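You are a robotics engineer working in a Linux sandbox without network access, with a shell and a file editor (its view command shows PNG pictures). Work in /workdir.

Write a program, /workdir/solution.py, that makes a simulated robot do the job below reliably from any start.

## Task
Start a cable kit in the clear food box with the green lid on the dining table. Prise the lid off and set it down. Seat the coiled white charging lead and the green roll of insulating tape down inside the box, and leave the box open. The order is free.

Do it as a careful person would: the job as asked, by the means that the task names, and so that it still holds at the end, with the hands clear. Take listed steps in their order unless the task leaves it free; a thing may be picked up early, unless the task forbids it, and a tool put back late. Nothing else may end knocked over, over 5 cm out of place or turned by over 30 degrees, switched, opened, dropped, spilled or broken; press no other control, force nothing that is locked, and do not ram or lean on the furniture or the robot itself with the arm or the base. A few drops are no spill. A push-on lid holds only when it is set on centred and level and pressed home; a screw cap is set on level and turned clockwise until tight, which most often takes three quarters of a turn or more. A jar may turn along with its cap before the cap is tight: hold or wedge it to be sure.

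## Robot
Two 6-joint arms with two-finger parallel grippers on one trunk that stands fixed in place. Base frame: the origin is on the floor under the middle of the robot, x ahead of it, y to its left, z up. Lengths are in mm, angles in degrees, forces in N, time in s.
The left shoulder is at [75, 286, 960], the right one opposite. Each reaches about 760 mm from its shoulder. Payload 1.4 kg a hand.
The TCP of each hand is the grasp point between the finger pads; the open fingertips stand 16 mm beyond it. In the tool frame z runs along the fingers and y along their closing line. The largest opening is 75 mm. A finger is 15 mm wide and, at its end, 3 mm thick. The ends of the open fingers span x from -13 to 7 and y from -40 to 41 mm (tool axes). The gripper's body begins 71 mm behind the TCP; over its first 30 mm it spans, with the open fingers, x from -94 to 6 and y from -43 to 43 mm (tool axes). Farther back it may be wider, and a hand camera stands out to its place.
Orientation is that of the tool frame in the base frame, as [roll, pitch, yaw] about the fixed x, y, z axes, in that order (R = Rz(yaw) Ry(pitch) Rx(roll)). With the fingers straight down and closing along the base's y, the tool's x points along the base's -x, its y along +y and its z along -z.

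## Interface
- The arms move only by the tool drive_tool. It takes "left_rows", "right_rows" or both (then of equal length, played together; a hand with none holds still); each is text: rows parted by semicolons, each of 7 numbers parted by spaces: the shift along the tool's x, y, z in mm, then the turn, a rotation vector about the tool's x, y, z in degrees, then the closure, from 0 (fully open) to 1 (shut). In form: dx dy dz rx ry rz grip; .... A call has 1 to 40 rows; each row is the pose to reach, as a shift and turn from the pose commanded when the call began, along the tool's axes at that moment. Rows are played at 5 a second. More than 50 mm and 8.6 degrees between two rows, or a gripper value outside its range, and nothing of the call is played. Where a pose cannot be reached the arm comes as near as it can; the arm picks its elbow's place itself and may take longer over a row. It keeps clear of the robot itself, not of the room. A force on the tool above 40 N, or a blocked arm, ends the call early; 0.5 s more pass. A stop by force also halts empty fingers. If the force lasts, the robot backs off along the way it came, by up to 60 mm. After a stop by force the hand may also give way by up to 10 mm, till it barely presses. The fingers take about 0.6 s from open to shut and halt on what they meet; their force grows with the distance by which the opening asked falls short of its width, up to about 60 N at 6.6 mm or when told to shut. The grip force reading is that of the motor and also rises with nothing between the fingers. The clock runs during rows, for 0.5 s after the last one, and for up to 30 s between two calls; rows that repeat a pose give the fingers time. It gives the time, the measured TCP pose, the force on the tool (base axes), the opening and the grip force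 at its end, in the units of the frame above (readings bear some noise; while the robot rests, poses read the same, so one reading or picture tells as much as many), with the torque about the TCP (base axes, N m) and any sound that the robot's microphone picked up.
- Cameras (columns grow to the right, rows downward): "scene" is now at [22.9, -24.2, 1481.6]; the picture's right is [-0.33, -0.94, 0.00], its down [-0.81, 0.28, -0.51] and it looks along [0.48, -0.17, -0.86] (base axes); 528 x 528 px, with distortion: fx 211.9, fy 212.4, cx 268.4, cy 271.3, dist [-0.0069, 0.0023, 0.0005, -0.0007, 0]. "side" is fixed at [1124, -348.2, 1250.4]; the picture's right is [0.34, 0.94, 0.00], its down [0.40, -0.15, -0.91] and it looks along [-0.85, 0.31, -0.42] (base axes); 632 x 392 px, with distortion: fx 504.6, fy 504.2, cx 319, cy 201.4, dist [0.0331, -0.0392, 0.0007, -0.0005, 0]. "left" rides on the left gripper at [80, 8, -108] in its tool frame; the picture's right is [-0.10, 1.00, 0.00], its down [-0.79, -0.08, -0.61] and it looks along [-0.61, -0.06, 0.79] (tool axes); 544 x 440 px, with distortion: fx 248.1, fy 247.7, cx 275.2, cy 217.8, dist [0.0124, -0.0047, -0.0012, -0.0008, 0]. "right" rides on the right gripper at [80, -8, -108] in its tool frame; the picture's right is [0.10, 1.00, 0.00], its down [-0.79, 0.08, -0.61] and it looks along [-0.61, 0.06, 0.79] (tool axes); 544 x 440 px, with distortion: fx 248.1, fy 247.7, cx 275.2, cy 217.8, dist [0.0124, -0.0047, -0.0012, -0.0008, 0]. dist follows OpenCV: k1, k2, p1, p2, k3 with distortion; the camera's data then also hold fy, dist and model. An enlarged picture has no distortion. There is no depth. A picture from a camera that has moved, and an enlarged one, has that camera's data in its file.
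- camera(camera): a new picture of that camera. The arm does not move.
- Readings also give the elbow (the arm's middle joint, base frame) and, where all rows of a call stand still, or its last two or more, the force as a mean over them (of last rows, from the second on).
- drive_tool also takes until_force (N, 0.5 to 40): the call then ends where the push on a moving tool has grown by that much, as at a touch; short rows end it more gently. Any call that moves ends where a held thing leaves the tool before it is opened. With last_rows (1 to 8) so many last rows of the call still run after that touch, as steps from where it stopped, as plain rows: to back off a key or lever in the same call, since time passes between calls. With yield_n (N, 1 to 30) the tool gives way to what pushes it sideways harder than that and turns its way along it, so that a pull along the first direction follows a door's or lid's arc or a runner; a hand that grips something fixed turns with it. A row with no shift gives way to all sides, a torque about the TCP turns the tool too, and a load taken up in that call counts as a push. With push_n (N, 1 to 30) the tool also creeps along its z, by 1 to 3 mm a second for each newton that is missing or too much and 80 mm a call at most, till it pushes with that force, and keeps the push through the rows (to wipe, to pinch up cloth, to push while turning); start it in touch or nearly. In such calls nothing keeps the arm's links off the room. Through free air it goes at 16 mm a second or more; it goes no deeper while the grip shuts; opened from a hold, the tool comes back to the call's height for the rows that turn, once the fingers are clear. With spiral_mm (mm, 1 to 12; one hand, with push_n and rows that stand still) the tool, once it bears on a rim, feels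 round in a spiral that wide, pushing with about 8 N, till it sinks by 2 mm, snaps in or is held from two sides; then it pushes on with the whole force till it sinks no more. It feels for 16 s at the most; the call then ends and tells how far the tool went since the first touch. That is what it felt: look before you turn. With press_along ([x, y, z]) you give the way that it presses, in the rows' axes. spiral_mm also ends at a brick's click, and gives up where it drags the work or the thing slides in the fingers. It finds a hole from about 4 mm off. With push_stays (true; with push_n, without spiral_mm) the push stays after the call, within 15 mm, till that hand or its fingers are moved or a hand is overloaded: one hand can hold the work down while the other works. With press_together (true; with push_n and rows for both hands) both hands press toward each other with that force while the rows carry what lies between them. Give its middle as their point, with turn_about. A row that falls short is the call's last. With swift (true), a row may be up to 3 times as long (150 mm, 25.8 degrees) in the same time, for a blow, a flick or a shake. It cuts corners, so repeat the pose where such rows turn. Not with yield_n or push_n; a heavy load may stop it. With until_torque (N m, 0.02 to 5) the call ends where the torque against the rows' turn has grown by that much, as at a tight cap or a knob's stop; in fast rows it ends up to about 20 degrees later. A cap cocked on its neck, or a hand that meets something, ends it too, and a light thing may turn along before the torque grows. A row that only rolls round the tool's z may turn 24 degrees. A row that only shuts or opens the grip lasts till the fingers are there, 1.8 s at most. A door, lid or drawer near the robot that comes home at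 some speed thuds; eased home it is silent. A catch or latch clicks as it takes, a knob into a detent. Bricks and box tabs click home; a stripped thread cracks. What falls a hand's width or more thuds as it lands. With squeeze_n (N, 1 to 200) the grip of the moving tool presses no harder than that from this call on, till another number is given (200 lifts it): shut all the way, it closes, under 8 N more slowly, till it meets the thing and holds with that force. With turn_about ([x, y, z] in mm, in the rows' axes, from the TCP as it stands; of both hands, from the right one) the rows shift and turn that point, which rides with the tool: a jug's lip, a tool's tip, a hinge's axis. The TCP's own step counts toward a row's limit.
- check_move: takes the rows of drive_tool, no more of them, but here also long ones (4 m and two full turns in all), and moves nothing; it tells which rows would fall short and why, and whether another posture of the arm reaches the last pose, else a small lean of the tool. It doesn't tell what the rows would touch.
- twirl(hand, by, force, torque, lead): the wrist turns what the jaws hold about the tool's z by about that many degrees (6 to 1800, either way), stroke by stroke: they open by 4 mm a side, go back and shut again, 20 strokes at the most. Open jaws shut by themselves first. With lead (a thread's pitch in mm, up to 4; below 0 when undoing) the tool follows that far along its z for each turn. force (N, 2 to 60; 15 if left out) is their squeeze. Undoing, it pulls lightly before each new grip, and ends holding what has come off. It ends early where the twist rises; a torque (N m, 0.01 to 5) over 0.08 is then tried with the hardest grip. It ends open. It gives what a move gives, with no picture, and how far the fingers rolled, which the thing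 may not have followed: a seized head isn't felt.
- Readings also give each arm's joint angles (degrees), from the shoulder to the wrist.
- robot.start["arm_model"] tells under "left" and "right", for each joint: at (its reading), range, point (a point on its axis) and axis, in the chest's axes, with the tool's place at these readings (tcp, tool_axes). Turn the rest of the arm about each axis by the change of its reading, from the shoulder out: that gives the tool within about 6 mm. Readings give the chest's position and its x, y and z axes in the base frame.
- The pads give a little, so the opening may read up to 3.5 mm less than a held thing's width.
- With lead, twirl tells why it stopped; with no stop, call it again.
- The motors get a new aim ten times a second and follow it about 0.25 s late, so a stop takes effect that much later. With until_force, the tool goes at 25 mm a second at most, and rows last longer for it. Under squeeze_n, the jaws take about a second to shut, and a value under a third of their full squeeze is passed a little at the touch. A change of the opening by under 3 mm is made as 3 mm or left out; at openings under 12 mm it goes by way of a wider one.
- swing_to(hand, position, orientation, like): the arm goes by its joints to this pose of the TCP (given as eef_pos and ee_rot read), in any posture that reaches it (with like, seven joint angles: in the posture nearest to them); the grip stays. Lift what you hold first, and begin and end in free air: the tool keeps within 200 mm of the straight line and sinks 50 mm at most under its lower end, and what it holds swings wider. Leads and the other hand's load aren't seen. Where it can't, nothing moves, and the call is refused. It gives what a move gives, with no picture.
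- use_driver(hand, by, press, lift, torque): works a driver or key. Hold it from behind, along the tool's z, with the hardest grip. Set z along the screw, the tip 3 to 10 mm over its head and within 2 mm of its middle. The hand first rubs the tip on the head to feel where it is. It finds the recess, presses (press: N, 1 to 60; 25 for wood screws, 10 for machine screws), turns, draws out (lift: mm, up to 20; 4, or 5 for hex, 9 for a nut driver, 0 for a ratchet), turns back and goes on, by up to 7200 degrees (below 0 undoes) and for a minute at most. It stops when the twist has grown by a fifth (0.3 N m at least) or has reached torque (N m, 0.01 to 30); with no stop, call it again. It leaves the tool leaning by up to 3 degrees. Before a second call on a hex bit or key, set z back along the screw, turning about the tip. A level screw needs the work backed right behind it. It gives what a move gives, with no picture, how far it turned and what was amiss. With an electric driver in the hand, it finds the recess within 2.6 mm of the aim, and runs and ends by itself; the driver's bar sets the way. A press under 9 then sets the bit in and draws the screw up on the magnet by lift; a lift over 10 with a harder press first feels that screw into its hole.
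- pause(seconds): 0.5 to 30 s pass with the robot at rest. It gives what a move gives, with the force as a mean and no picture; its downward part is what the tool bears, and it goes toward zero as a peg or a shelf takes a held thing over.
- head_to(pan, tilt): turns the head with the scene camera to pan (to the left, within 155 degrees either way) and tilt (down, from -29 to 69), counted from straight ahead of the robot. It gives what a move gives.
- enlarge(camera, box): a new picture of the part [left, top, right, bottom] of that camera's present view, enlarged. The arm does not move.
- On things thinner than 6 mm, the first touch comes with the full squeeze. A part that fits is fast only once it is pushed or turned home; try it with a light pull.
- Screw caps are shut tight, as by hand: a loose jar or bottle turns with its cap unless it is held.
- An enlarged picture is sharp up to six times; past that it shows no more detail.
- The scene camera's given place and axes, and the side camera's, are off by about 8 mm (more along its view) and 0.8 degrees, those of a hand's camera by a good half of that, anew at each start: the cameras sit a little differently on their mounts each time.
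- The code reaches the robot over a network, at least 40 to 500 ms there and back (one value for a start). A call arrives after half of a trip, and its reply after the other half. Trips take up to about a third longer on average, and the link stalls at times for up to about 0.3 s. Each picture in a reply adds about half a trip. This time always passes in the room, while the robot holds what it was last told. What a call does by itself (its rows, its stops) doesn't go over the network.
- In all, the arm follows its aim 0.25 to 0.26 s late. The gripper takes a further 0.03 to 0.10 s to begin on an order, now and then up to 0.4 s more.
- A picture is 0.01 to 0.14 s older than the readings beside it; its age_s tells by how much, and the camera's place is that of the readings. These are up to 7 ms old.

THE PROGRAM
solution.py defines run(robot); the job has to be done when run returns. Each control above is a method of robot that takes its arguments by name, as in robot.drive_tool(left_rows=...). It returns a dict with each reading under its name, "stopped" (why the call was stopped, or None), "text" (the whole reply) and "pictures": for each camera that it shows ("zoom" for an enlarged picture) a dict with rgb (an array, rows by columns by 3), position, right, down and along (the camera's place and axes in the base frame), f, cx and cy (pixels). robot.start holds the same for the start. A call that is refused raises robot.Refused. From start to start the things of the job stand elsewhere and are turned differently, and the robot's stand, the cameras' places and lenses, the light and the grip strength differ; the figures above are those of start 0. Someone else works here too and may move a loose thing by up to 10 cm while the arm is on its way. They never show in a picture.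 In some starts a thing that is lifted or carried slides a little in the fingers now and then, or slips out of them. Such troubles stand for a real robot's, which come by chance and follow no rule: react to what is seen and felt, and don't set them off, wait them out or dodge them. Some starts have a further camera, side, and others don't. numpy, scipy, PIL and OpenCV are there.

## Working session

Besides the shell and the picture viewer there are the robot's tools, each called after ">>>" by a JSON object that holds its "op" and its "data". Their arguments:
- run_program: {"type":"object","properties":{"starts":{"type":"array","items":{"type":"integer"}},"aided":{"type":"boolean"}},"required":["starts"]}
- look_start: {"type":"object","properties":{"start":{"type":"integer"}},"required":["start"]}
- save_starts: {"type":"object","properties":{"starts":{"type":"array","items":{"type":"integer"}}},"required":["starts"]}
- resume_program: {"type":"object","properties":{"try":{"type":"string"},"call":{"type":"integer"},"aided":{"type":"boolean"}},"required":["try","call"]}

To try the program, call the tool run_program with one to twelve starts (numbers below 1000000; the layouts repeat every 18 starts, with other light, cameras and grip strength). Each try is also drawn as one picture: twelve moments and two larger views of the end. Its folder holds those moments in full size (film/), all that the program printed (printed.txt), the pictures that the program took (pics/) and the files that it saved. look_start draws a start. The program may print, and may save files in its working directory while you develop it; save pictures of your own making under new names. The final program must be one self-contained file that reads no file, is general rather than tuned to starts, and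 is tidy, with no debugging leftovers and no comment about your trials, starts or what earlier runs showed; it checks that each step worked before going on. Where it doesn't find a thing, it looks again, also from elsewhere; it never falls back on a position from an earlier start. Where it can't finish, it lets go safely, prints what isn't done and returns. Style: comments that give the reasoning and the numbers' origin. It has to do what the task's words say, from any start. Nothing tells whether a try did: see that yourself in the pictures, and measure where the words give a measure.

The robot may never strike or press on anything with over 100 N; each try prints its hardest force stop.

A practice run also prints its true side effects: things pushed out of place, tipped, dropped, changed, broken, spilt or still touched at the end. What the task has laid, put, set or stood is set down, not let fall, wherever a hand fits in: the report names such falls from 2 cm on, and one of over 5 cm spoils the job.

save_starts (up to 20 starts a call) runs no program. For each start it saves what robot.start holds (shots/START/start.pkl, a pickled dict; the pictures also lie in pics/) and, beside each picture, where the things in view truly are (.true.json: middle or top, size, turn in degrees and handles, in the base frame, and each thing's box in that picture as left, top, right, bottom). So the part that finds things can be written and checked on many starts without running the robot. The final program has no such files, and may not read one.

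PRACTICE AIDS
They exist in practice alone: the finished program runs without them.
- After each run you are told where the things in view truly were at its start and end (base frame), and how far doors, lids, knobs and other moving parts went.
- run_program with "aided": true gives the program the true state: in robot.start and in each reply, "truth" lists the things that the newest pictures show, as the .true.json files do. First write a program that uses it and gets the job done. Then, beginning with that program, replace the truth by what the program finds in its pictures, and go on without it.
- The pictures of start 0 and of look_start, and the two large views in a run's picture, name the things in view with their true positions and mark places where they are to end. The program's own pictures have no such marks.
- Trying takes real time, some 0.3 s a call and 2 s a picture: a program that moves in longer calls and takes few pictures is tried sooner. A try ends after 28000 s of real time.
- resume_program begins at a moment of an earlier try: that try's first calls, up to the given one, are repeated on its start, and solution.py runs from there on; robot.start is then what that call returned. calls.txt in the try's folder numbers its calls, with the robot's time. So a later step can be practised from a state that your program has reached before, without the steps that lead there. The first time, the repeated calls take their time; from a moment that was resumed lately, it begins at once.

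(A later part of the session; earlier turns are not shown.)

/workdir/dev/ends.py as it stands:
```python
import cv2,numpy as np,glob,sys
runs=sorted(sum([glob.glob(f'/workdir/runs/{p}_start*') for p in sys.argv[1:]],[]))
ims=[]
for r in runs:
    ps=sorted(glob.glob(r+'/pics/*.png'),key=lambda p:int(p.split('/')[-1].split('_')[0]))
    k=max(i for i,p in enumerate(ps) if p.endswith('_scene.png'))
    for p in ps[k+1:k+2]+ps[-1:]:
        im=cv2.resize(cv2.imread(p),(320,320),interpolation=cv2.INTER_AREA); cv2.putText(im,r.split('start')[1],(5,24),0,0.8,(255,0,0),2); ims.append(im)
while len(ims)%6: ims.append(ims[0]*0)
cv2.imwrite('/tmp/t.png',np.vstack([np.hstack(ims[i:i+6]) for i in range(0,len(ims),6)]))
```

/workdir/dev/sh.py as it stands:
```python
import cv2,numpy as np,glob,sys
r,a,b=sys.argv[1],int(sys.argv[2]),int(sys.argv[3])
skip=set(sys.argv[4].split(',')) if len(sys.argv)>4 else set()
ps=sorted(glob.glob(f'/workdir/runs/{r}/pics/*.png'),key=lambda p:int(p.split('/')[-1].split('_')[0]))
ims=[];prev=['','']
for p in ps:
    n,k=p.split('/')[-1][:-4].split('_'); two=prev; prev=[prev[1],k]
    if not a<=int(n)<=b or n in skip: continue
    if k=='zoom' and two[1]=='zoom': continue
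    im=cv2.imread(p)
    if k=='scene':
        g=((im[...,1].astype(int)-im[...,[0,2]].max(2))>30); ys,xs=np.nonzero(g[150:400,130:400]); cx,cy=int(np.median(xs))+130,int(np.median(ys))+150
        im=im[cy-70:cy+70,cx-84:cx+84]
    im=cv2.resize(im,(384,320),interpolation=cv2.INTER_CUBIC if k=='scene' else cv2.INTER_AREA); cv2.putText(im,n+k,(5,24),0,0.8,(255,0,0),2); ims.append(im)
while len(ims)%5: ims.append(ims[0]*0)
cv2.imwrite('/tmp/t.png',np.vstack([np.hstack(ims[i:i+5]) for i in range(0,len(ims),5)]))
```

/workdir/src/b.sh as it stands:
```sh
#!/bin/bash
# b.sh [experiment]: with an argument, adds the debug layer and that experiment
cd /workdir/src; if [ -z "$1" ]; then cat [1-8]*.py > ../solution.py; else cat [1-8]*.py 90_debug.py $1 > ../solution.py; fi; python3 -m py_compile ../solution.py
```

```bash
cd /workdir/src; ./b.sh; cd ..; cmp solution.py solution_088.py && echo same; cat src/40_calibration.py; sed -n 1,30p src/35_things.py >/dev/null; grep -n -i "trial\|start [0-9]\|run [0-9]\|debug\|todo\|earlier\|tried" solution.py
```

```text
same
# ---------------------------------------------------------------- calibration

# The corner of a fingertip that its camera sees as the finger's apex, with the hand wide open.
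APEX = np.array([4.0, 39.0, 16.0])
FINGER_BOX = [170, 120, 380, 290]  # the part of a hand's picture that holds both tips
# The looks at the lid: how far beside its middle they aim, and their heading, slope, distance and
# roll. They span the postures of the job, and keep the two hands 7 cm apart.
STANCES = ((35, 65, 28, 380, 0), (35, 55, 25, 290, 50), (35, 88, 38, 250, 0), (35, 55, 42, 340, 20),
           (60, 35, 45, 370, -15), (100, 8, 42, 280, 0))
WORK_MIDDLE = np.array([550.0, 0.0, 0.0])  # the middle of what both arms reach on a table


def finger_apexes(wide, shut, expected):
    """The pixels of the fingertips, from what changes between a wide and a shut hand."""
    a, b = (np.log(cv2.GaussianBlur(view.rgb.astype(np.float32), (0, 0), 1) + 20) for view in (wide, shut))
    # The exposure changes too: it is read off the background above the tips, where not burnt out.
    background = np.maximum(a, b).max(2) < np.log(250)
    background[len(background) * 2 // 3:] = False
    exposure = np.median((a - b)[background], axis=0) if background.any() else 0
    changed = (np.linalg.norm(a - b - exposure, axis=2) > 0.45).astype(np.uint8)
    changed = cv2.morphologyEx(changed, cv2.MORPH_OPEN, np.ones((3, 3)))
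    zoom, apexes = wide.focal / FINE, []
    for u, v in expected:
        left, top = int(max(u - 28 * zoom, 0)), int(max(v - 30 * zoom, 0))
        parts = blobs(changed[top:int(v + 30 * zoom), left:int(u + 28 * zoom)], 30)
        if not parts:
            return None
        rows, columns = np.nonzero(parts[0])
        apexes.append([left + columns[rows < rows.min() + 2 * zoom].mean(), top + rows.min()])
    return np.array(apexes)


def calibrate_mounts(body, arms):
    """Finds where each hand's camera truly sits from how it sees its own fingertips.
    Gives the arms for which the tips did not show clearly."""
    body.grip({arm: WIDEST for arm in arms})
    wide = {arm: body.look(arm, FINGER_BOX) for arm in arms}
    body.grip({arm: 0 for arm in arms})
    unsure = []
    for arm in arms:
        shut = body.look(arm, FINGER_BOX)
        tips = placed(arm.pose, APEX * [[1, -1, 1], [1, 0, 1], [1, 1, 1]])
        arm.mount = np.zeros(3)
        found = finger_apexes(wide[arm], shut, shut.pixels(tips))
        if found is not None:
            fit = least_squares(lambda d: (shut.pixels(tips - arm.pose[1] @ d) - found).ravel(), arm.mount)
            # The stated error is about 5 mm, and a good fit misses by a pixel of the whole picture.
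            if length(fit.x) < 22 and abs(fit.fun).max() < 1.5 * shut.focal / FINE:
                arm.mount = fit.x
                continue
        unsure.append(arm)
    body.grip({arm: WIDEST for arm in arms})
    return unsure


def viewing(arm, point, heading, slope, distance, roll=0):
    """The pose that shows a point to a hand's camera from that direction and distance, in the open
    part of the picture: 17 degrees from the tool's z, between the picture's edge and the fingers."""
    sight = aim(heading, slope, roll)
    axes = sight @ turn([0, 17, 0])
    return point - distance * sight[:, 2] - axes @ [80, 8 * arm.sign, -108], axes


def stand_back(body, arms=None):
    """Takes hands up and out to the sides, where they hide none of the table from the head."""
    arms = arms or body.arms
    height = body.table + 230
    low = {arm: (np.r_[arm.pose[0][:2], height - 60], arm.pose[1]) for arm in arms
           if arm.pose[0][2] < height - 80}
    if low:
        body.go(low)
    body.go({arm: (np.array([340, 410 * arm.sign, height]), aim(-30 * arm.sign, 55)) for arm in arms}, 40)


def side_views(body, middle):
    """The table around a point as the hands see it from the sides, each view with its aim."""
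    for (ahead, aside), arm in itertools.product(((0, 20), (80, 160), (-60, 160)), body.arms):
        place = middle + [ahead, aside * arm.sign, 0]
        body.go({arm: viewing(arm, place, -50 * arm.sign, 60, 320)}, 40)
        view = body.look(arm)
        stand_back(body, [arm])
        yield view, place


def sloping(lid):
    """Whether the lid slopes by more than the 4 degrees that it can have on the box's rim."""
    return lid[1][2, 2] < np.cos(np.radians(8))


def find_lid(body, whole, height, loose=False):
    """The lid, its top near a height, as the head sees it or else a hand: pose, rays and view.
    A loose lid is tried on the table, on the box, and leaning with each of its sides raised."""
    middle = WORK_MIDDLE + height * UP
    for view, place in itertools.chain([(whole, middle)], side_views(body, middle)):
        rough = lid_in_plan(view, place, 520)
        if rough is None or not view.shows(placed(rough, LID)).all():
            continue
        if view is whole:
            view = body.look_closely(whole, rough[0], 130)
        # The distance is free in the fit, and a hand's lean is less sure than the head's.
        heights = (body.table + LID_THICK, body.table + SHUT_HEIGHT) if loose else (height,)
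        spread = [30] * 3 + [3 if view.arm else 0.5] * 2 + [10]
        fits = [fit_lid(view, at_height(view, rough, z), spread) for z in heights]
        for spin in ([25, 0, 0], [-25, 0, 0], [0, 25, 0], [0, -25, 0]) if loose else ():
            raised = fit_lid(view, (rough[0], rough[1] @ turn(spin)), [30] * 3 + [10] * 3)
            fits.append(raised if raised and sloping(raised[0]) else None)
        if any(fits):  # a slope is one more freedom, so it has to explain clearly more of the outline
            fit = max(filter(None, fits), key=lambda fit: len(fit[1]) / (1.3 if sloping(fit[0]) else 1))
            return *fit, view
    raise Trouble("the green lid is nowhere to be seen")


def at_height(view, pose, height):
    """A pose laid level and moved along a view's line of sight, to a known height."""
    camera = view.pose[0]
    sight = pose[0] - camera
    return lying(*(camera + sight * (height - camera[2]) / sight[2]), yaw_of(pose))


def adjust(body, lid, sightings):
    """Finds the joints' offsets, the head camera's error and the lid's true place together, so that
    all sightings of the level lid agree. Gives the lid and the worst sighting's misfit."""
    def apply(x):
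        body.left.offset, body.right.offset, body.head_error = x[:6], x[6:12], x[12:18]
        return lying(*(lid[0] + x[18:21]), yaw_of(lid) + x[21])

    def misfits(x):
        points = placed(apply(x), LID)
        return [outline_misfit(view.pose, points, rays[::3]) for view, rays in sightings]

    # The stated errors: some degrees at the wrists, 8 mm and 0.8 degrees for the head's camera.
    spread = np.array([1.5, 1.5, 1.5, 3, 3, 3] * 2 + [8, 8, 20] + [0.8] * 3 + [25, 25, 4, 3])
    # The joints' play moves whole outlines by a pixel or two, so each counts as a few points only.
    weights = [(0.5 if view.arm else 4.0) * np.sqrt(30 / len(rays)) for view, rays in sightings]

    def residuals(x):
        return np.concatenate([weight * d for weight, d in zip(weights, misfits(x))] + [x / spread])

    fit = least_squares(residuals, np.zeros(22), x_scale=spread, max_nfev=25)
    worst = max(np.sqrt(np.mean(d ** 2)) for d in misfits(fit.x))
    return apply(fit.x), worst


def calibrate(body):
    """Each hand looks at the shut lid from several sides. Gives the lid's pose."""
    unsure = calibrate_mounts(body, body.arms)
    stand_back(body)
    for pitch in (85, 35):  # other backgrounds for the fingertips; failing these, the given place does
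        if unsure:
            body.go({arm: (arm.pose[0], aim(-30 * arm.sign, pitch)) for arm in unsure})
            unsure = calibrate_mounts(body, unsure)
            stand_back(body)
    for _ in range(3):
        lid, rays, view = find_lid(body, body.look(), body.table + SHUT_HEIGHT)
        lid, sightings = at_height(view, lid, body.table + SHUT_HEIGHT), [(view, rays)]
        for aside, heading, slope, distance, roll in STANCES:
            body.go({arm: viewing(arm, lid[0] + [0, aside * arm.sign, 0], -heading * arm.sign, slope,
                                  distance, -roll * arm.sign) for arm in body.arms}, 40)
            for arm in body.arms:
                view = body.look(arm)
                fit = fit_lid(view, lid, [15] * 3 + [5] * 3, arm.pose[0])
                if fit:
                    sightings.append((view, fit[1]))
        lid, worst = adjust(body, lid, sightings)
        stand_back(body)
        # Outlines that cannot be made to agree mean that the box was moved in between.
        if worst < 4 and all(sum(view.arm is arm for view, _ in sightings) >= 4 for arm in body.arms):
            body.table = lid[0][2] - SHUT_HEIGHT
            return lid
        body.left.offset = body.right.offset = body.head_error = np.zeros(6)
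    raise Trouble("the hands' cameras do not agree on where the lid is")


772:    A loose lid is tried on the table, on the box, and leaning with each of its sides raised."""
1383:    tried = set()
1388:        if worth > ways[0].worth - slack and key not in tried:
1389:            tried.add(key)
1448:    # An item that comes to rest on the other one stays 2 cm short. It is then tried a little farther.
```

>>> {"op": "run_program", "data": {"starts": [228,229,230,231,232,233,664047,372911,555019,80264,918406,146632], "aided": false}}

```text
start 228: the program ran to its end; ended at 314 s after 233 calls; force stops 0; side effects: none; picture: runs/091_start228/film.png
truly, at the start (base frame, mm): food box middle [530.0, -50.0, 795.0], turned 0.0 degrees; coiled charging lead middle [445.0, -232.0, 771.0], turned -52.0 degrees; insulating tape middle [622.0, 106.0, 769.0], turned 129.0 degrees; lid middle [530.0, -50.0, 828.0], turned 0.0 degrees
truly, at the end (base frame, mm): food box middle [540.0, -52.0, 795.0], turned 0.0 degrees; coiled charging lead middle [566.0, -59.0, 775.0], turned -31.0 degrees; food box top [540.0, -52.0, 764.0], turned 0.0 degrees; insulating tape middle [496.0, -29.0, 773.0], turned 137.0 degrees; lid middle [661.0, -225.0, 765.0], turned -30.0 degrees
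truly, parts that move: salt mill top turns from 0 (shut) to 360 (open) degrees: 0 at the start, 0 to 0 on the way, 0 at the end; pepper mill top turns from 0 (shut) to 360 (open) degrees: 0 at the start, 0 to 0 on the way, 0 at the end; wallet flap turns from 0 (shut) to 175 (open) degrees: -0 at the start, -0 to -0 on the way, -0 at the end
Trouble: the lead is not where it was seen.
Trouble: the lid's seal has not given.
The lid is off, and the lead and the tape lie in the open box.

start 229: the program ran to its end; ended at 240 s after 170 calls; force stops 0; side effects: none; picture: runs/091_start229/film.png
truly, at the start (base frame, mm): food box middle [530.0, -50.0, 795.0], turned 0.0 degrees; coiled charging lead middle [606.0, -179.0, 771.0], turned -2.0 degrees; food box top [530.0, -50.0, 764.0], turned 0.0 degrees; insulating tape middle [565.0, 171.0, 769.0], turned -175.0 degrees; lid middle [530.0, -50.0, 828.0], turned 0.0 degrees
truly, at the end (base frame, mm): food box middle [536.0, -61.0, 795.0], turned 3.0 degrees; coiled charging lead middle [561.0, -53.0, 775.0], turned 19.0 degrees; food box top [536.0, -61.0, 764.0], turned 3.0 degrees; insulating tape middle [490.0, -84.0, 773.0], turned -172.0 degrees
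truly, parts that move: salt mill top turns from 0 (shut) to 360 (open) degrees: 0 at the start, 0 to 0 on the way, 0 at the end; pepper mill top turns from 0 (shut) to 360 (open) degrees: 0 at the start, 0 to 0 on the way, 0 at the end; wallet flap turns from 0 (shut) to 175 (open) degrees: -0 at the start, -0 to -0 on the way, -0 at the end
The lid is off, and the lead and the tape lie in the open box.

start 230: the program ran to its end; ended at 273 s after 193 calls; force stops 0; side effects: none; picture: runs/091_start230/film.png
truly, at the start (base frame, mm): food box middle [480.0, 50.0, 795.0], turned 0.0 degrees; coiled charging lead middle [545.0, -106.0, 771.0], turned 52.0 degrees; insulating tape middle [392.0, 200.0, 769.0], turned 81.0 degrees; lid middle [480.0, 50.0, 828.0], turned 0.0 degrees
truly, at the end (base frame, mm): food box middle [480.0, 39.0, 795.0], turned -5.0 degrees; coiled charging lead middle [504.0, 28.0, 775.0], turned 161.0 degrees; food box top [480.0, 39.0, 764.0], turned -5.0 degrees; insulating tape middle [437.0, 66.0, 773.0], turned 71.0 degrees; lid middle [564.0, 225.0, 765.0], turned 27.0 degrees
truly, parts that move: salt mill top turns from 0 (shut) to 360 (open) degrees: 0 at the start, 0 to 0 on the way, 0 at the end; pepper mill top turns from 0 (shut) to 360 (open) degrees: 0 at the start, 0 to 0 on the way, 0 at the end; wallet flap turns from 0 (shut) to 175 (open) degrees: -0 at the start, -0 to -0 on the way, -0 at the end
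Trouble: a finger came down on the lead.
The lid is off, and the lead and the tape lie in the open box.

start 231: the program ran to its end; ended at 270 s after 175 calls; force stops 0; side effects: none; picture: runs/091_start231/film.png
truly, at the start (base frame, mm): food box middle [580.0, -50.0, 795.0], turned 0.0 degrees; coiled charging lead middle [670.0, -256.0, 771.0], turned -110.0 degrees; insulating tape middle [631.0, 92.0, 769.0], turned 150.0 degrees; lid middle [580.0, -50.0, 828.0], turned 0.0 degrees
truly, at the end (base frame, mm): food box middle [580.0, -56.0, 795.0], turned 7.0 degrees; coiled charging lead middle [609.0, -45.0, 775.0], turned -62.0 degrees; food box top [580.0, -56.0, 764.0], turned 7.0 degrees; insulating tape middle [537.0, -83.0, 773.0], turned 166.0 degrees; lid middle [591.0, 219.0, 765.0], turned 31.0 degrees
truly, parts that move: salt mill top turns from 0 (shut) to 360 (open) degrees: 0 at the start, 0 to 0 on the way, 0 at the end; pepper mill top turns from 0 (shut) to 360 (open) degrees: 0 at the start, 0 to 0 on the way, 0 at the end; wallet flap turns from 0 (shut) to 175 (open) degrees: -0 at the start, -0 to -0 on the way, -0 at the end
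The lid is off, and the lead and the tape lie in the open box.

start 232: the program ran to its end; ended at 264 s after 177 calls; force stops 0; side effects: none; picture: runs/091_start232/film.png
truly, at the start (base frame, mm): food box middle [580.0, -50.0, 795.0], turned 0.0 degrees; coiled charging lead middle [591.0, -361.0, 771.0], turned 162.0 degrees; food box top [580.0, -50.0, 764.0], turned 0.0 degrees; insulating tape middle [669.0, 122.0, 769.0], turned 103.0 degrees; lid middle [580.0, -50.0, 828.0], turned 0.0 degrees
truly, at the end (base frame, mm): food box middle [581.0, -63.0, 795.0], turned 0.0 degrees; coiled charging lead middle [611.0, -60.0, 775.0], turned 143.0 degrees; food box top [581.0, -63.0, 764.0], turned 0.0 degrees; insulating tape middle [537.0, -39.0, 773.0], turned 109.0 degrees; lid middle [594.0, 218.0, 765.0], turned 29.0 degrees
truly, parts that move: salt mill top turns from 0 (shut) to 360 (open) degrees: 0 at the start, 0 to 0 on the way, 0 at the end; pepper mill top turns from 0 (shut) to 360 (open) degrees: 0 at the start, 0 to 0 on the way, 0 at the end; wallet flap turns from 0 (shut) to 175 (open) degrees: -0 at the start, -0 to -0 on the way, -0 at the end
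The lid is off, and the lead and the tape lie in the open box.

start 233: the program ran to its end; ended at 279 s after 176 calls; force stops 0; side effects: none; picture: runs/091_start233/film.png
truly, at the start (base frame, mm): food box middle [530.0, 0.0, 795.0], turned 0.0 degrees; coiled charging lead middle [699.0, -151.0, 771.0], turned 129.0 degrees; insulating tape middle [523.0, 185.0, 769.0], turned -114.0 degrees; lid middle [530.0, 0.0, 828.0], turned 0.0 degrees
truly, at the end (base frame, mm): food box middle [534.0, -1.0, 795.0], turned 6.0 degrees; coiled charging lead middle [558.0, 8.0, 775.0], turned 178.0 degrees; food box top [534.0, -1.0, 764.0], turned 6.0 degrees; insulating tape middle [489.0, -24.0, 773.0], turned -105.0 degrees; lid middle [536.0, -175.0, 765.0], turned -10.0 degrees
truly, parts that move: salt mill top turns from 0 (shut) to 360 (open) degrees: 0 at the start, 0 to 0 on the way, 0 at the end; pepper mill top turns from 0 (shut) to 360 (open) degrees: 0 at the start, 0 to 0 on the way, 0 at the end; wallet flap turns from 0 (shut) to 175 (open) degrees: -0 at the start, -0 to -0 on the way, -0 at the end
The lid is off, and the lead and the tape lie in the open box.

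start 664047: the program ran to its end; ended at 340 s after 185 calls; force stops 0; side effects: none; picture: runs/091_start664047/film.png
truly, at the start (base frame, mm): food box middle [480.0, 50.0, 795.0], turned 0.0 degrees; coiled charging lead middle [614.0, -157.0, 771.0], turned -96.0 degrees; insulating tape middle [418.0, 346.0, 769.0], turned -42.0 degrees; lid middle [480.0, 50.0, 828.0], turned 0.0 degrees
truly, at the end (base frame, mm): food box middle [484.0, 36.0, 795.0], turned 4.0 degrees; coiled charging lead middle [513.0, 40.0, 775.0], turned -24.0 degrees; food box top [484.0, 36.0, 764.0], turned 4.0 degrees; insulating tape middle [437.0, 56.0, 773.0], turned -47.0 degrees; lid middle [550.0, 239.0, 765.0], turned 30.0 degrees
truly, parts that move: salt mill top turns from 0 (shut) to 360 (open) degrees: 0 at the start, 0 to 0 on the way, 0 at the end; pepper mill top turns from 0 (shut) to 360 (open) degrees: 0 at the start, 0 to 0 on the way, 0 at the end; wallet flap turns from 0 (shut) to 175 (open) degrees: -0 at the start, -0 to -0 on the way, -0 at the end
Trouble: the lead is not where it was seen.
The lid is off, and the lead and the tape lie in the open box.

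start 372911: the program ran to its end; ended at 299 s after 205 calls; force stops 0; side effects: none; picture: runs/091_start372911/film.png
truly, at the start (base frame, mm): food box middle [530.0, 50.0, 795.0], turned 0.0 degrees; coiled charging lead middle [512.0, -82.0, 771.0], turned 33.0 degrees; food box top [530.0, 50.0, 764.0], turned 0.0 degrees; insulating tape middle [505.0, 199.0, 769.0], turned 36.0 degrees; lid middle [530.0, 50.0, 828.0], turned 0.0 degrees
truly, at the end (base frame, mm): food box middle [529.0, 41.0, 795.0], turned 0.0 degrees; coiled charging lead middle [556.0, 41.0, 775.0], turned -24.0 degrees; food box top [529.0, 41.0, 764.0], turned 0.0 degrees; insulating tape middle [485.0, 63.0, 773.0], turned 39.0 degrees
truly, parts that move: salt mill top turns from 0 (shut) to 360 (open) degrees: 0 at the start, 0 to 0 on the way, 0 at the end; pepper mill top turns from 0 (shut) to 360 (open) degrees: 0 at the start, 0 to 0 on the way, 0 at the end; wallet flap turns from 0 (shut) to 175 (open) degrees: -0 at the start, -0 to -0 on the way, -0 at the end
The lid is off, and the lead and the tape lie in the open box.

start 555019: the program ran to its end; ended at 357 s after 218 calls; force stops 0; side effects: none; picture: runs/091_start555019/film.png
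truly, at the start (base frame, mm): food box middle [480.0, 50.0, 795.0], turned 0.0 degrees; coiled charging lead middle [540.0, -131.0, 771.0], turned 87.0 degrees; insulating tape middle [501.0, 291.0, 769.0], turned 7.0 degrees; lid middle [480.0, 50.0, 828.0], turned 0.0 degrees
truly, at the end (base frame, mm): food box middle [483.0, 46.0, 795.0], turned 3.0 degrees; coiled charging lead middle [510.0, 38.0, 775.0], turned 160.0 degrees; food box top [483.0, 46.0, 764.0], turned 3.0 degrees; insulating tape middle [438.0, 63.0, 773.0], turned 6.0 degrees
truly, parts that move: salt mill top turns from 0 (shut) to 360 (open) degrees: 0 at the start, 0 to 0 on the way, 0 at the end; pepper mill top turns from 0 (shut) to 360 (open) degrees: 0 at the start, 0 to 0 on the way, 0 at the end; wallet flap turns from 0 (shut) to 175 (open) degrees: -0 at the start, -0 to -0 on the way, -0 at the end
Trouble: the lead is not where it was seen.
Trouble: an arm was stopped on its way.
The lid is off, and the lead and the tape lie in the open box.

start 80264: the program ran to its end; ended at 292 s after 178 calls; force stops 0; side effects: none; picture: runs/091_start80264/film.png
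truly, at the start (base frame, mm): food box middle [480.0, -50.0, 795.0], turned 0.0 degrees; coiled charging lead middle [594.0, -291.0, 771.0], turned 135.0 degrees; insulating tape middle [568.0, 164.0, 769.0], turned 135.0 degrees; lid middle [480.0, -50.0, 828.0], turned 0.0 degrees
truly, at the end (base frame, mm): food box middle [480.0, -56.0, 795.0], turned 2.0 degrees; coiled charging lead middle [505.0, -64.0, 775.0], turned 146.0 degrees; food box top [480.0, -56.0, 764.0], turned 2.0 degrees; insulating tape middle [435.0, -34.0, 773.0], turned 148.0 degrees; lid middle [482.0, 260.0, 765.0], turned 29.0 degrees
truly, parts that move: salt mill top turns from 0 (shut) to 360 (open) degrees: 0 at the start, 0 to 0 on the way, 0 at the end; pepper mill top turns from 0 (shut) to 360 (open) degrees: 0 at the start, 0 to 0 on the way, 0 at the end; wallet flap turns from 0 (shut) to 175 (open) degrees: -0 at the start, -0 to -0 on the way, -0 at the end
The lid is off, and the lead and the tape lie in the open box.

start 918406: the program ran to its end; ended at 575 s after 335 calls; force stops 0; side effects: none; picture: runs/091_start918406/film.png
truly, at the start (base frame, mm): food box middle [530.0, 0.0, 795.0], turned 0.0 degrees; coiled charging lead middle [479.0, -248.0, 771.0], turned -130.0 degrees; insulating tape middle [454.0, 127.0, 769.0], turned -132.0 degrees; lid middle [530.0, 0.0, 828.0], turned 0.0 degrees
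truly, at the end (base frame, mm): food box middle [532.0, 28.0, 795.0], turned -4.0 degrees; coiled charging lead middle [564.0, 31.0, 775.0], turned -24.0 degrees; food box top [532.0, 28.0, 764.0], turned -4.0 degrees; insulating tape middle [483.0, 13.0, 773.0], turned -105.0 degrees
truly, parts that move: salt mill top turns from 0 (shut) to 360 (open) degrees: 0 at the start, 0 to 0 on the way, -0 at the end; pepper mill top turns from 0 (shut) to 360 (open) degrees: 0 at the start, 0 to 0 on the way, -0 at the end; wallet flap turns from 0 (shut) to 175 (open) degrees: -0 at the start, -0 to -0 on the way, -0 at the end
Trouble: the lid's seal has not given.
Trouble: the lid's seal has not given.
Trouble: the box is not where it was seen.
The lid is off, and the lead and the tape lie in the open box.

start 146632: the program ran to its end; ended at 265 s after 190 calls; force stops 0; side effects: none; picture: runs/091_start146632/film.png
truly, at the start (base frame, mm): food box middle [530.0, 50.0, 795.0], turned 0.0 degrees; coiled charging lead middle [647.0, -231.0, 771.0], turned -40.0 degrees; insulating tape middle [500.0, 252.0, 769.0], turned -52.0 degrees; lid middle [530.0, 50.0, 828.0], turned 0.0 degrees
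truly, at the end (base frame, mm): food box middle [540.0, 43.0, 795.0], turned 1.0 degrees; coiled charging lead middle [562.0, 51.0, 775.0], turned -2.0 degrees; food box top [540.0, 43.0, 764.0], turned 1.0 degrees; insulating tape middle [494.0, 21.0, 773.0], turned -49.0 degrees
truly, parts that move: salt mill top turns from 0 (shut) to 360 (open) degrees: 0 at the start, 0 to 0 on the way, 0 at the end; pepper mill top turns from 0 (shut) to 360 (open) degrees: 0 at the start, 0 to 0 on the way, 0 at the end; wallet flap turns from 0 (shut) to 175 (open) degrees: -0 at the start, -0 to -0 on the way, -0 at the end
Trouble: the lead is not where it was seen.
The lid is off, and the lead and the tape lie in the open box.
```

```bash
cd /workdir; python3 dev/ends.py 091
```

```text
(no output)
```

View /tmp/t.png

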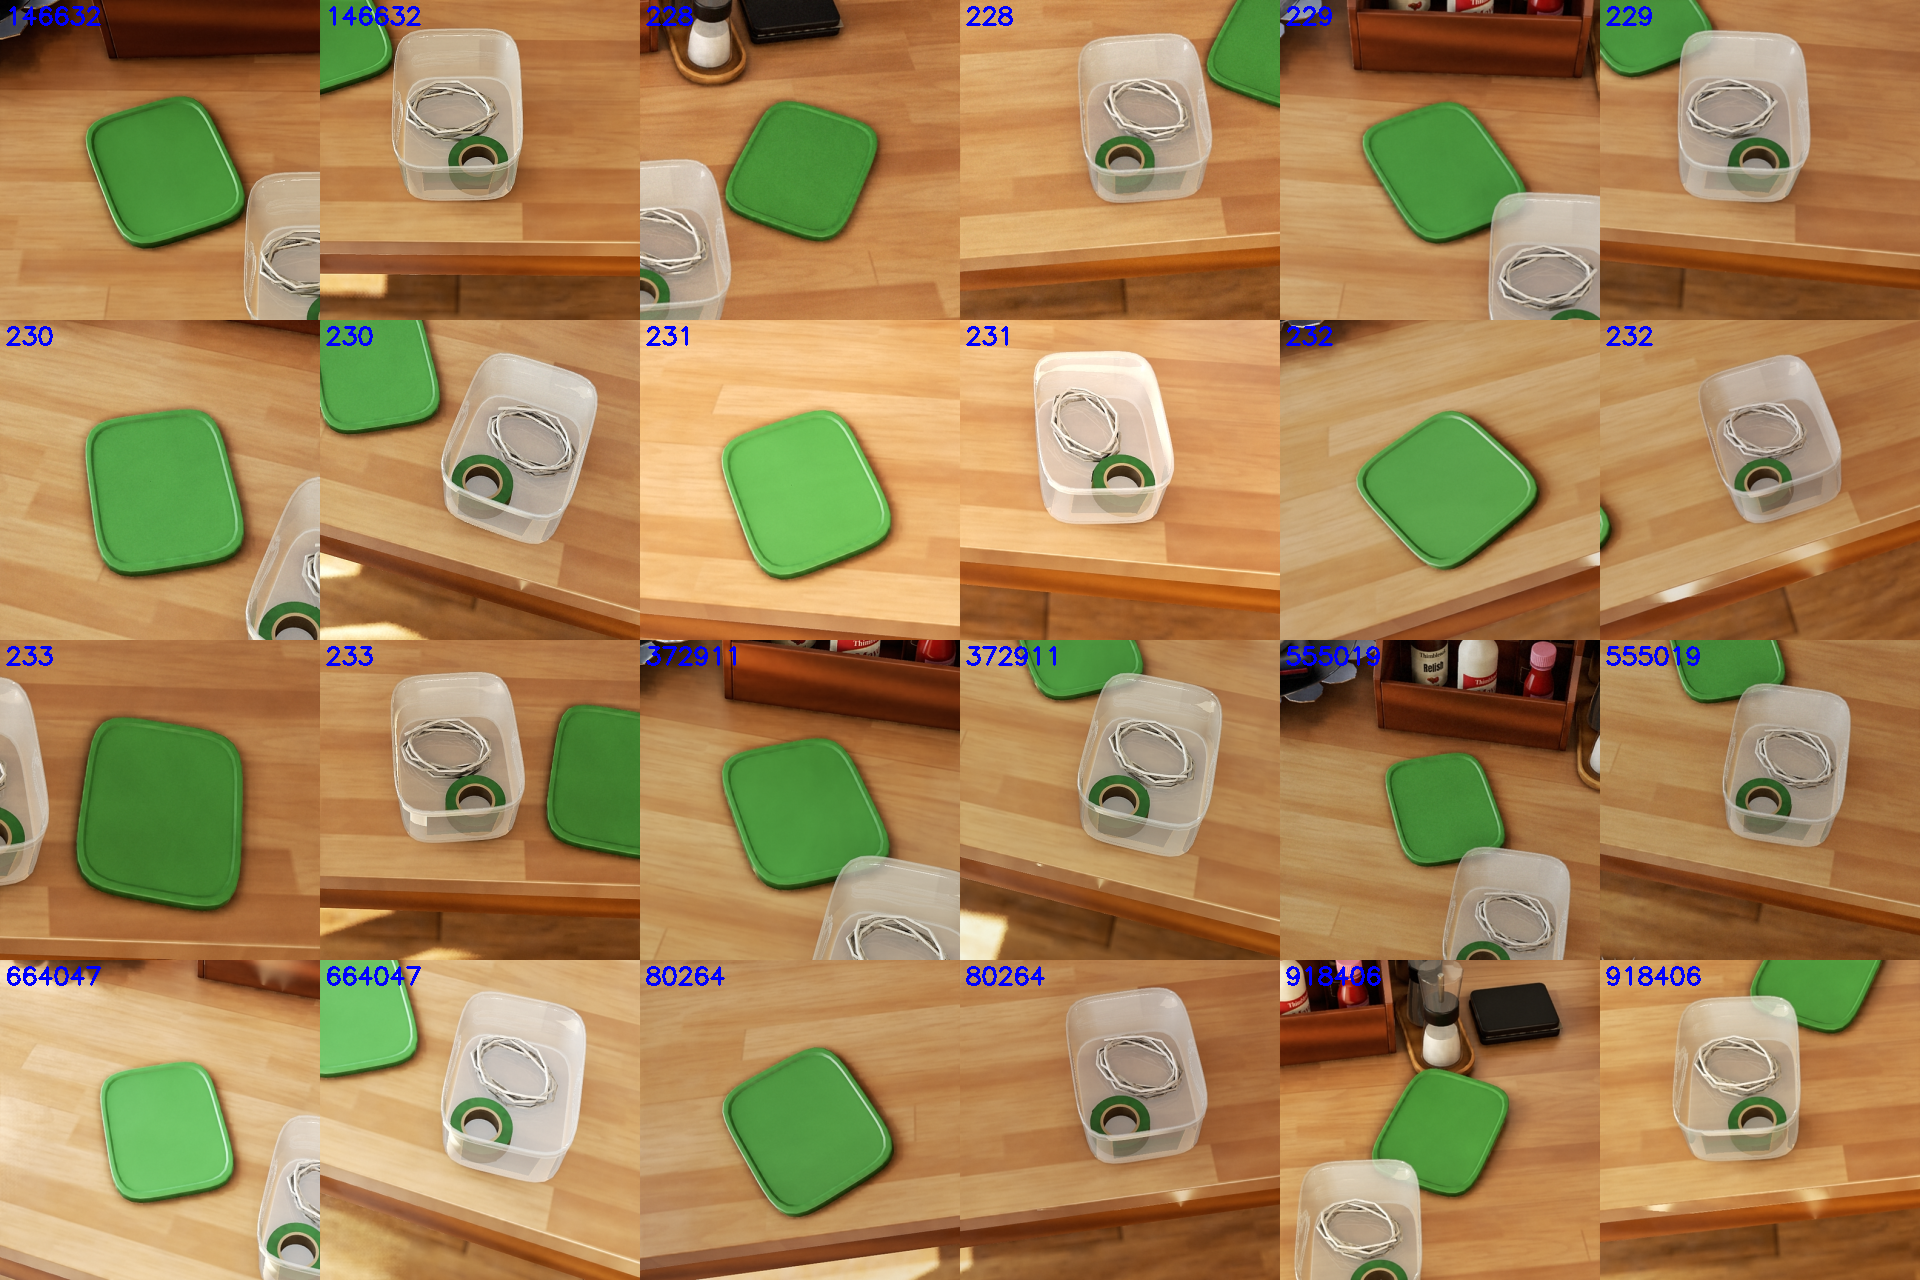

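```bash
cd /workdir; cat dev/moved.py | head -20; python3 - <<'E'
import cv2,numpy as np,glob
rows=[]
for r in ('091_start918406','088_start222'):
    ps=sorted(glob.glob(f'/workdir/runs/{r}/pics/*_scene.png'),key=lambda p:int(p.split('/')[-1].split('_')[0]))
    a,b=cv2.imread(ps[1]),cv2.imread(ps[-1])
    g=((a[...,1].astype(int)-a[...,[0,2]].max(2))>30); ys,xs=np.nonzero(g[150:400,130:400]); cx,cy=int(np.median(xs))+130,int(np.median(ys))+150
    crop=lambda im:cv2.resize(im[cy-80:cy+40,cx-40:cx+80],(600,600),interpolation=cv2.INTER_CUBIC)
    rows.append(np.hstack([crop(a),crop(b),np.clip(3*cv2.absdiff(crop(a),crop(b)).astype(int),0,255).astype(np.uint8)])); print(ps[1],ps[-1])
cv2.imwrite('/tmp/t1.png',np.vstack(rows))
E
python3 dev/sh.py 091_start918406 215 330; cp /tmp/t.png /tmp/t2.png; python3 dev/sh.py 091_start555019 100 270; cp /tmp/t.png /tmp/t3.png
```

```text
import cv2,numpy as np,glob,sys,json
# for each run with a "not where it was seen": the step that has hand pictures but ends early
runs=[r for r in sorted(sum([glob.glob(f'/workdir/runs/{p}_start*') for p in sys.argv[1:]],[])) if 'not where' in open(r+'/printed.txt').read()]
ims=[]
for r in runs:
    ps=sorted(glob.glob(r+'/pics/*.png'),key=lambda p:int(p.split('/')[-1].split('_')[0]))
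    kind=[p.split('_')[-1][:-4] for p in ps]; num=[int(p.split('/')[-1].split('_')[0]) for p in ps]
    sv=[i for i in range(4,len(ps)-1) if kind[i]=='scene' and kind[i+1]=='zoom']
    steps=[(a,b) for a,b in zip(sv[1:],sv[2:]) if num[b]-num[a]<20]
    print(r,[(num[a],num[b],[k for k in kind[a:b] if k in('left','right')]) for a,b in steps])
    for a,b in steps[:1]:
        h=[i for i in range(a,b) if kind[i] in('left','right')]
        def crop(p):
            im=cv2.imread(p); j=json.load(open(p[:-4]+'.json')); return im
        A,B=cv2.imread(ps[a]),cv2.imread(ps[b])
        g=((A[...,1].astype(int)-A[...,[0,2]].max(2))>30); ys,xs=np.nonzero(g[150:400,130:400]); cx,cy=int(np.median(xs))+130,int(np.median(ys))+150
        for im in (A[cy-80:cy+80,cx-110:cx+110],cv2.imread(ps[h[-1]]),B[cy-80:cy+80,cx-110:cx+110]):
            im=cv2.resize(im,(330,240),interpolation=cv2.INTER_CUBIC); cv2.putText(im,r.split('start')[1],(5,24),0,0.8,(255,0,0),2); ims.append(im)
while len(ims)%6: ims.append(ims[0]*0)
cv2.imwrite('/tmp/t.png',np.vstack([np.hstack(ims[i:i+6]) for i in range(0,len(ims),6)]))
/workdir/runs/091_start918406/pics/011_scene.png /workdir/runs/091_start918406/pics/374_scene.png
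/workdir/runs/088_start222/pics/011_scene.png /workdir/runs/088_start222/pics/208_scene.png
```

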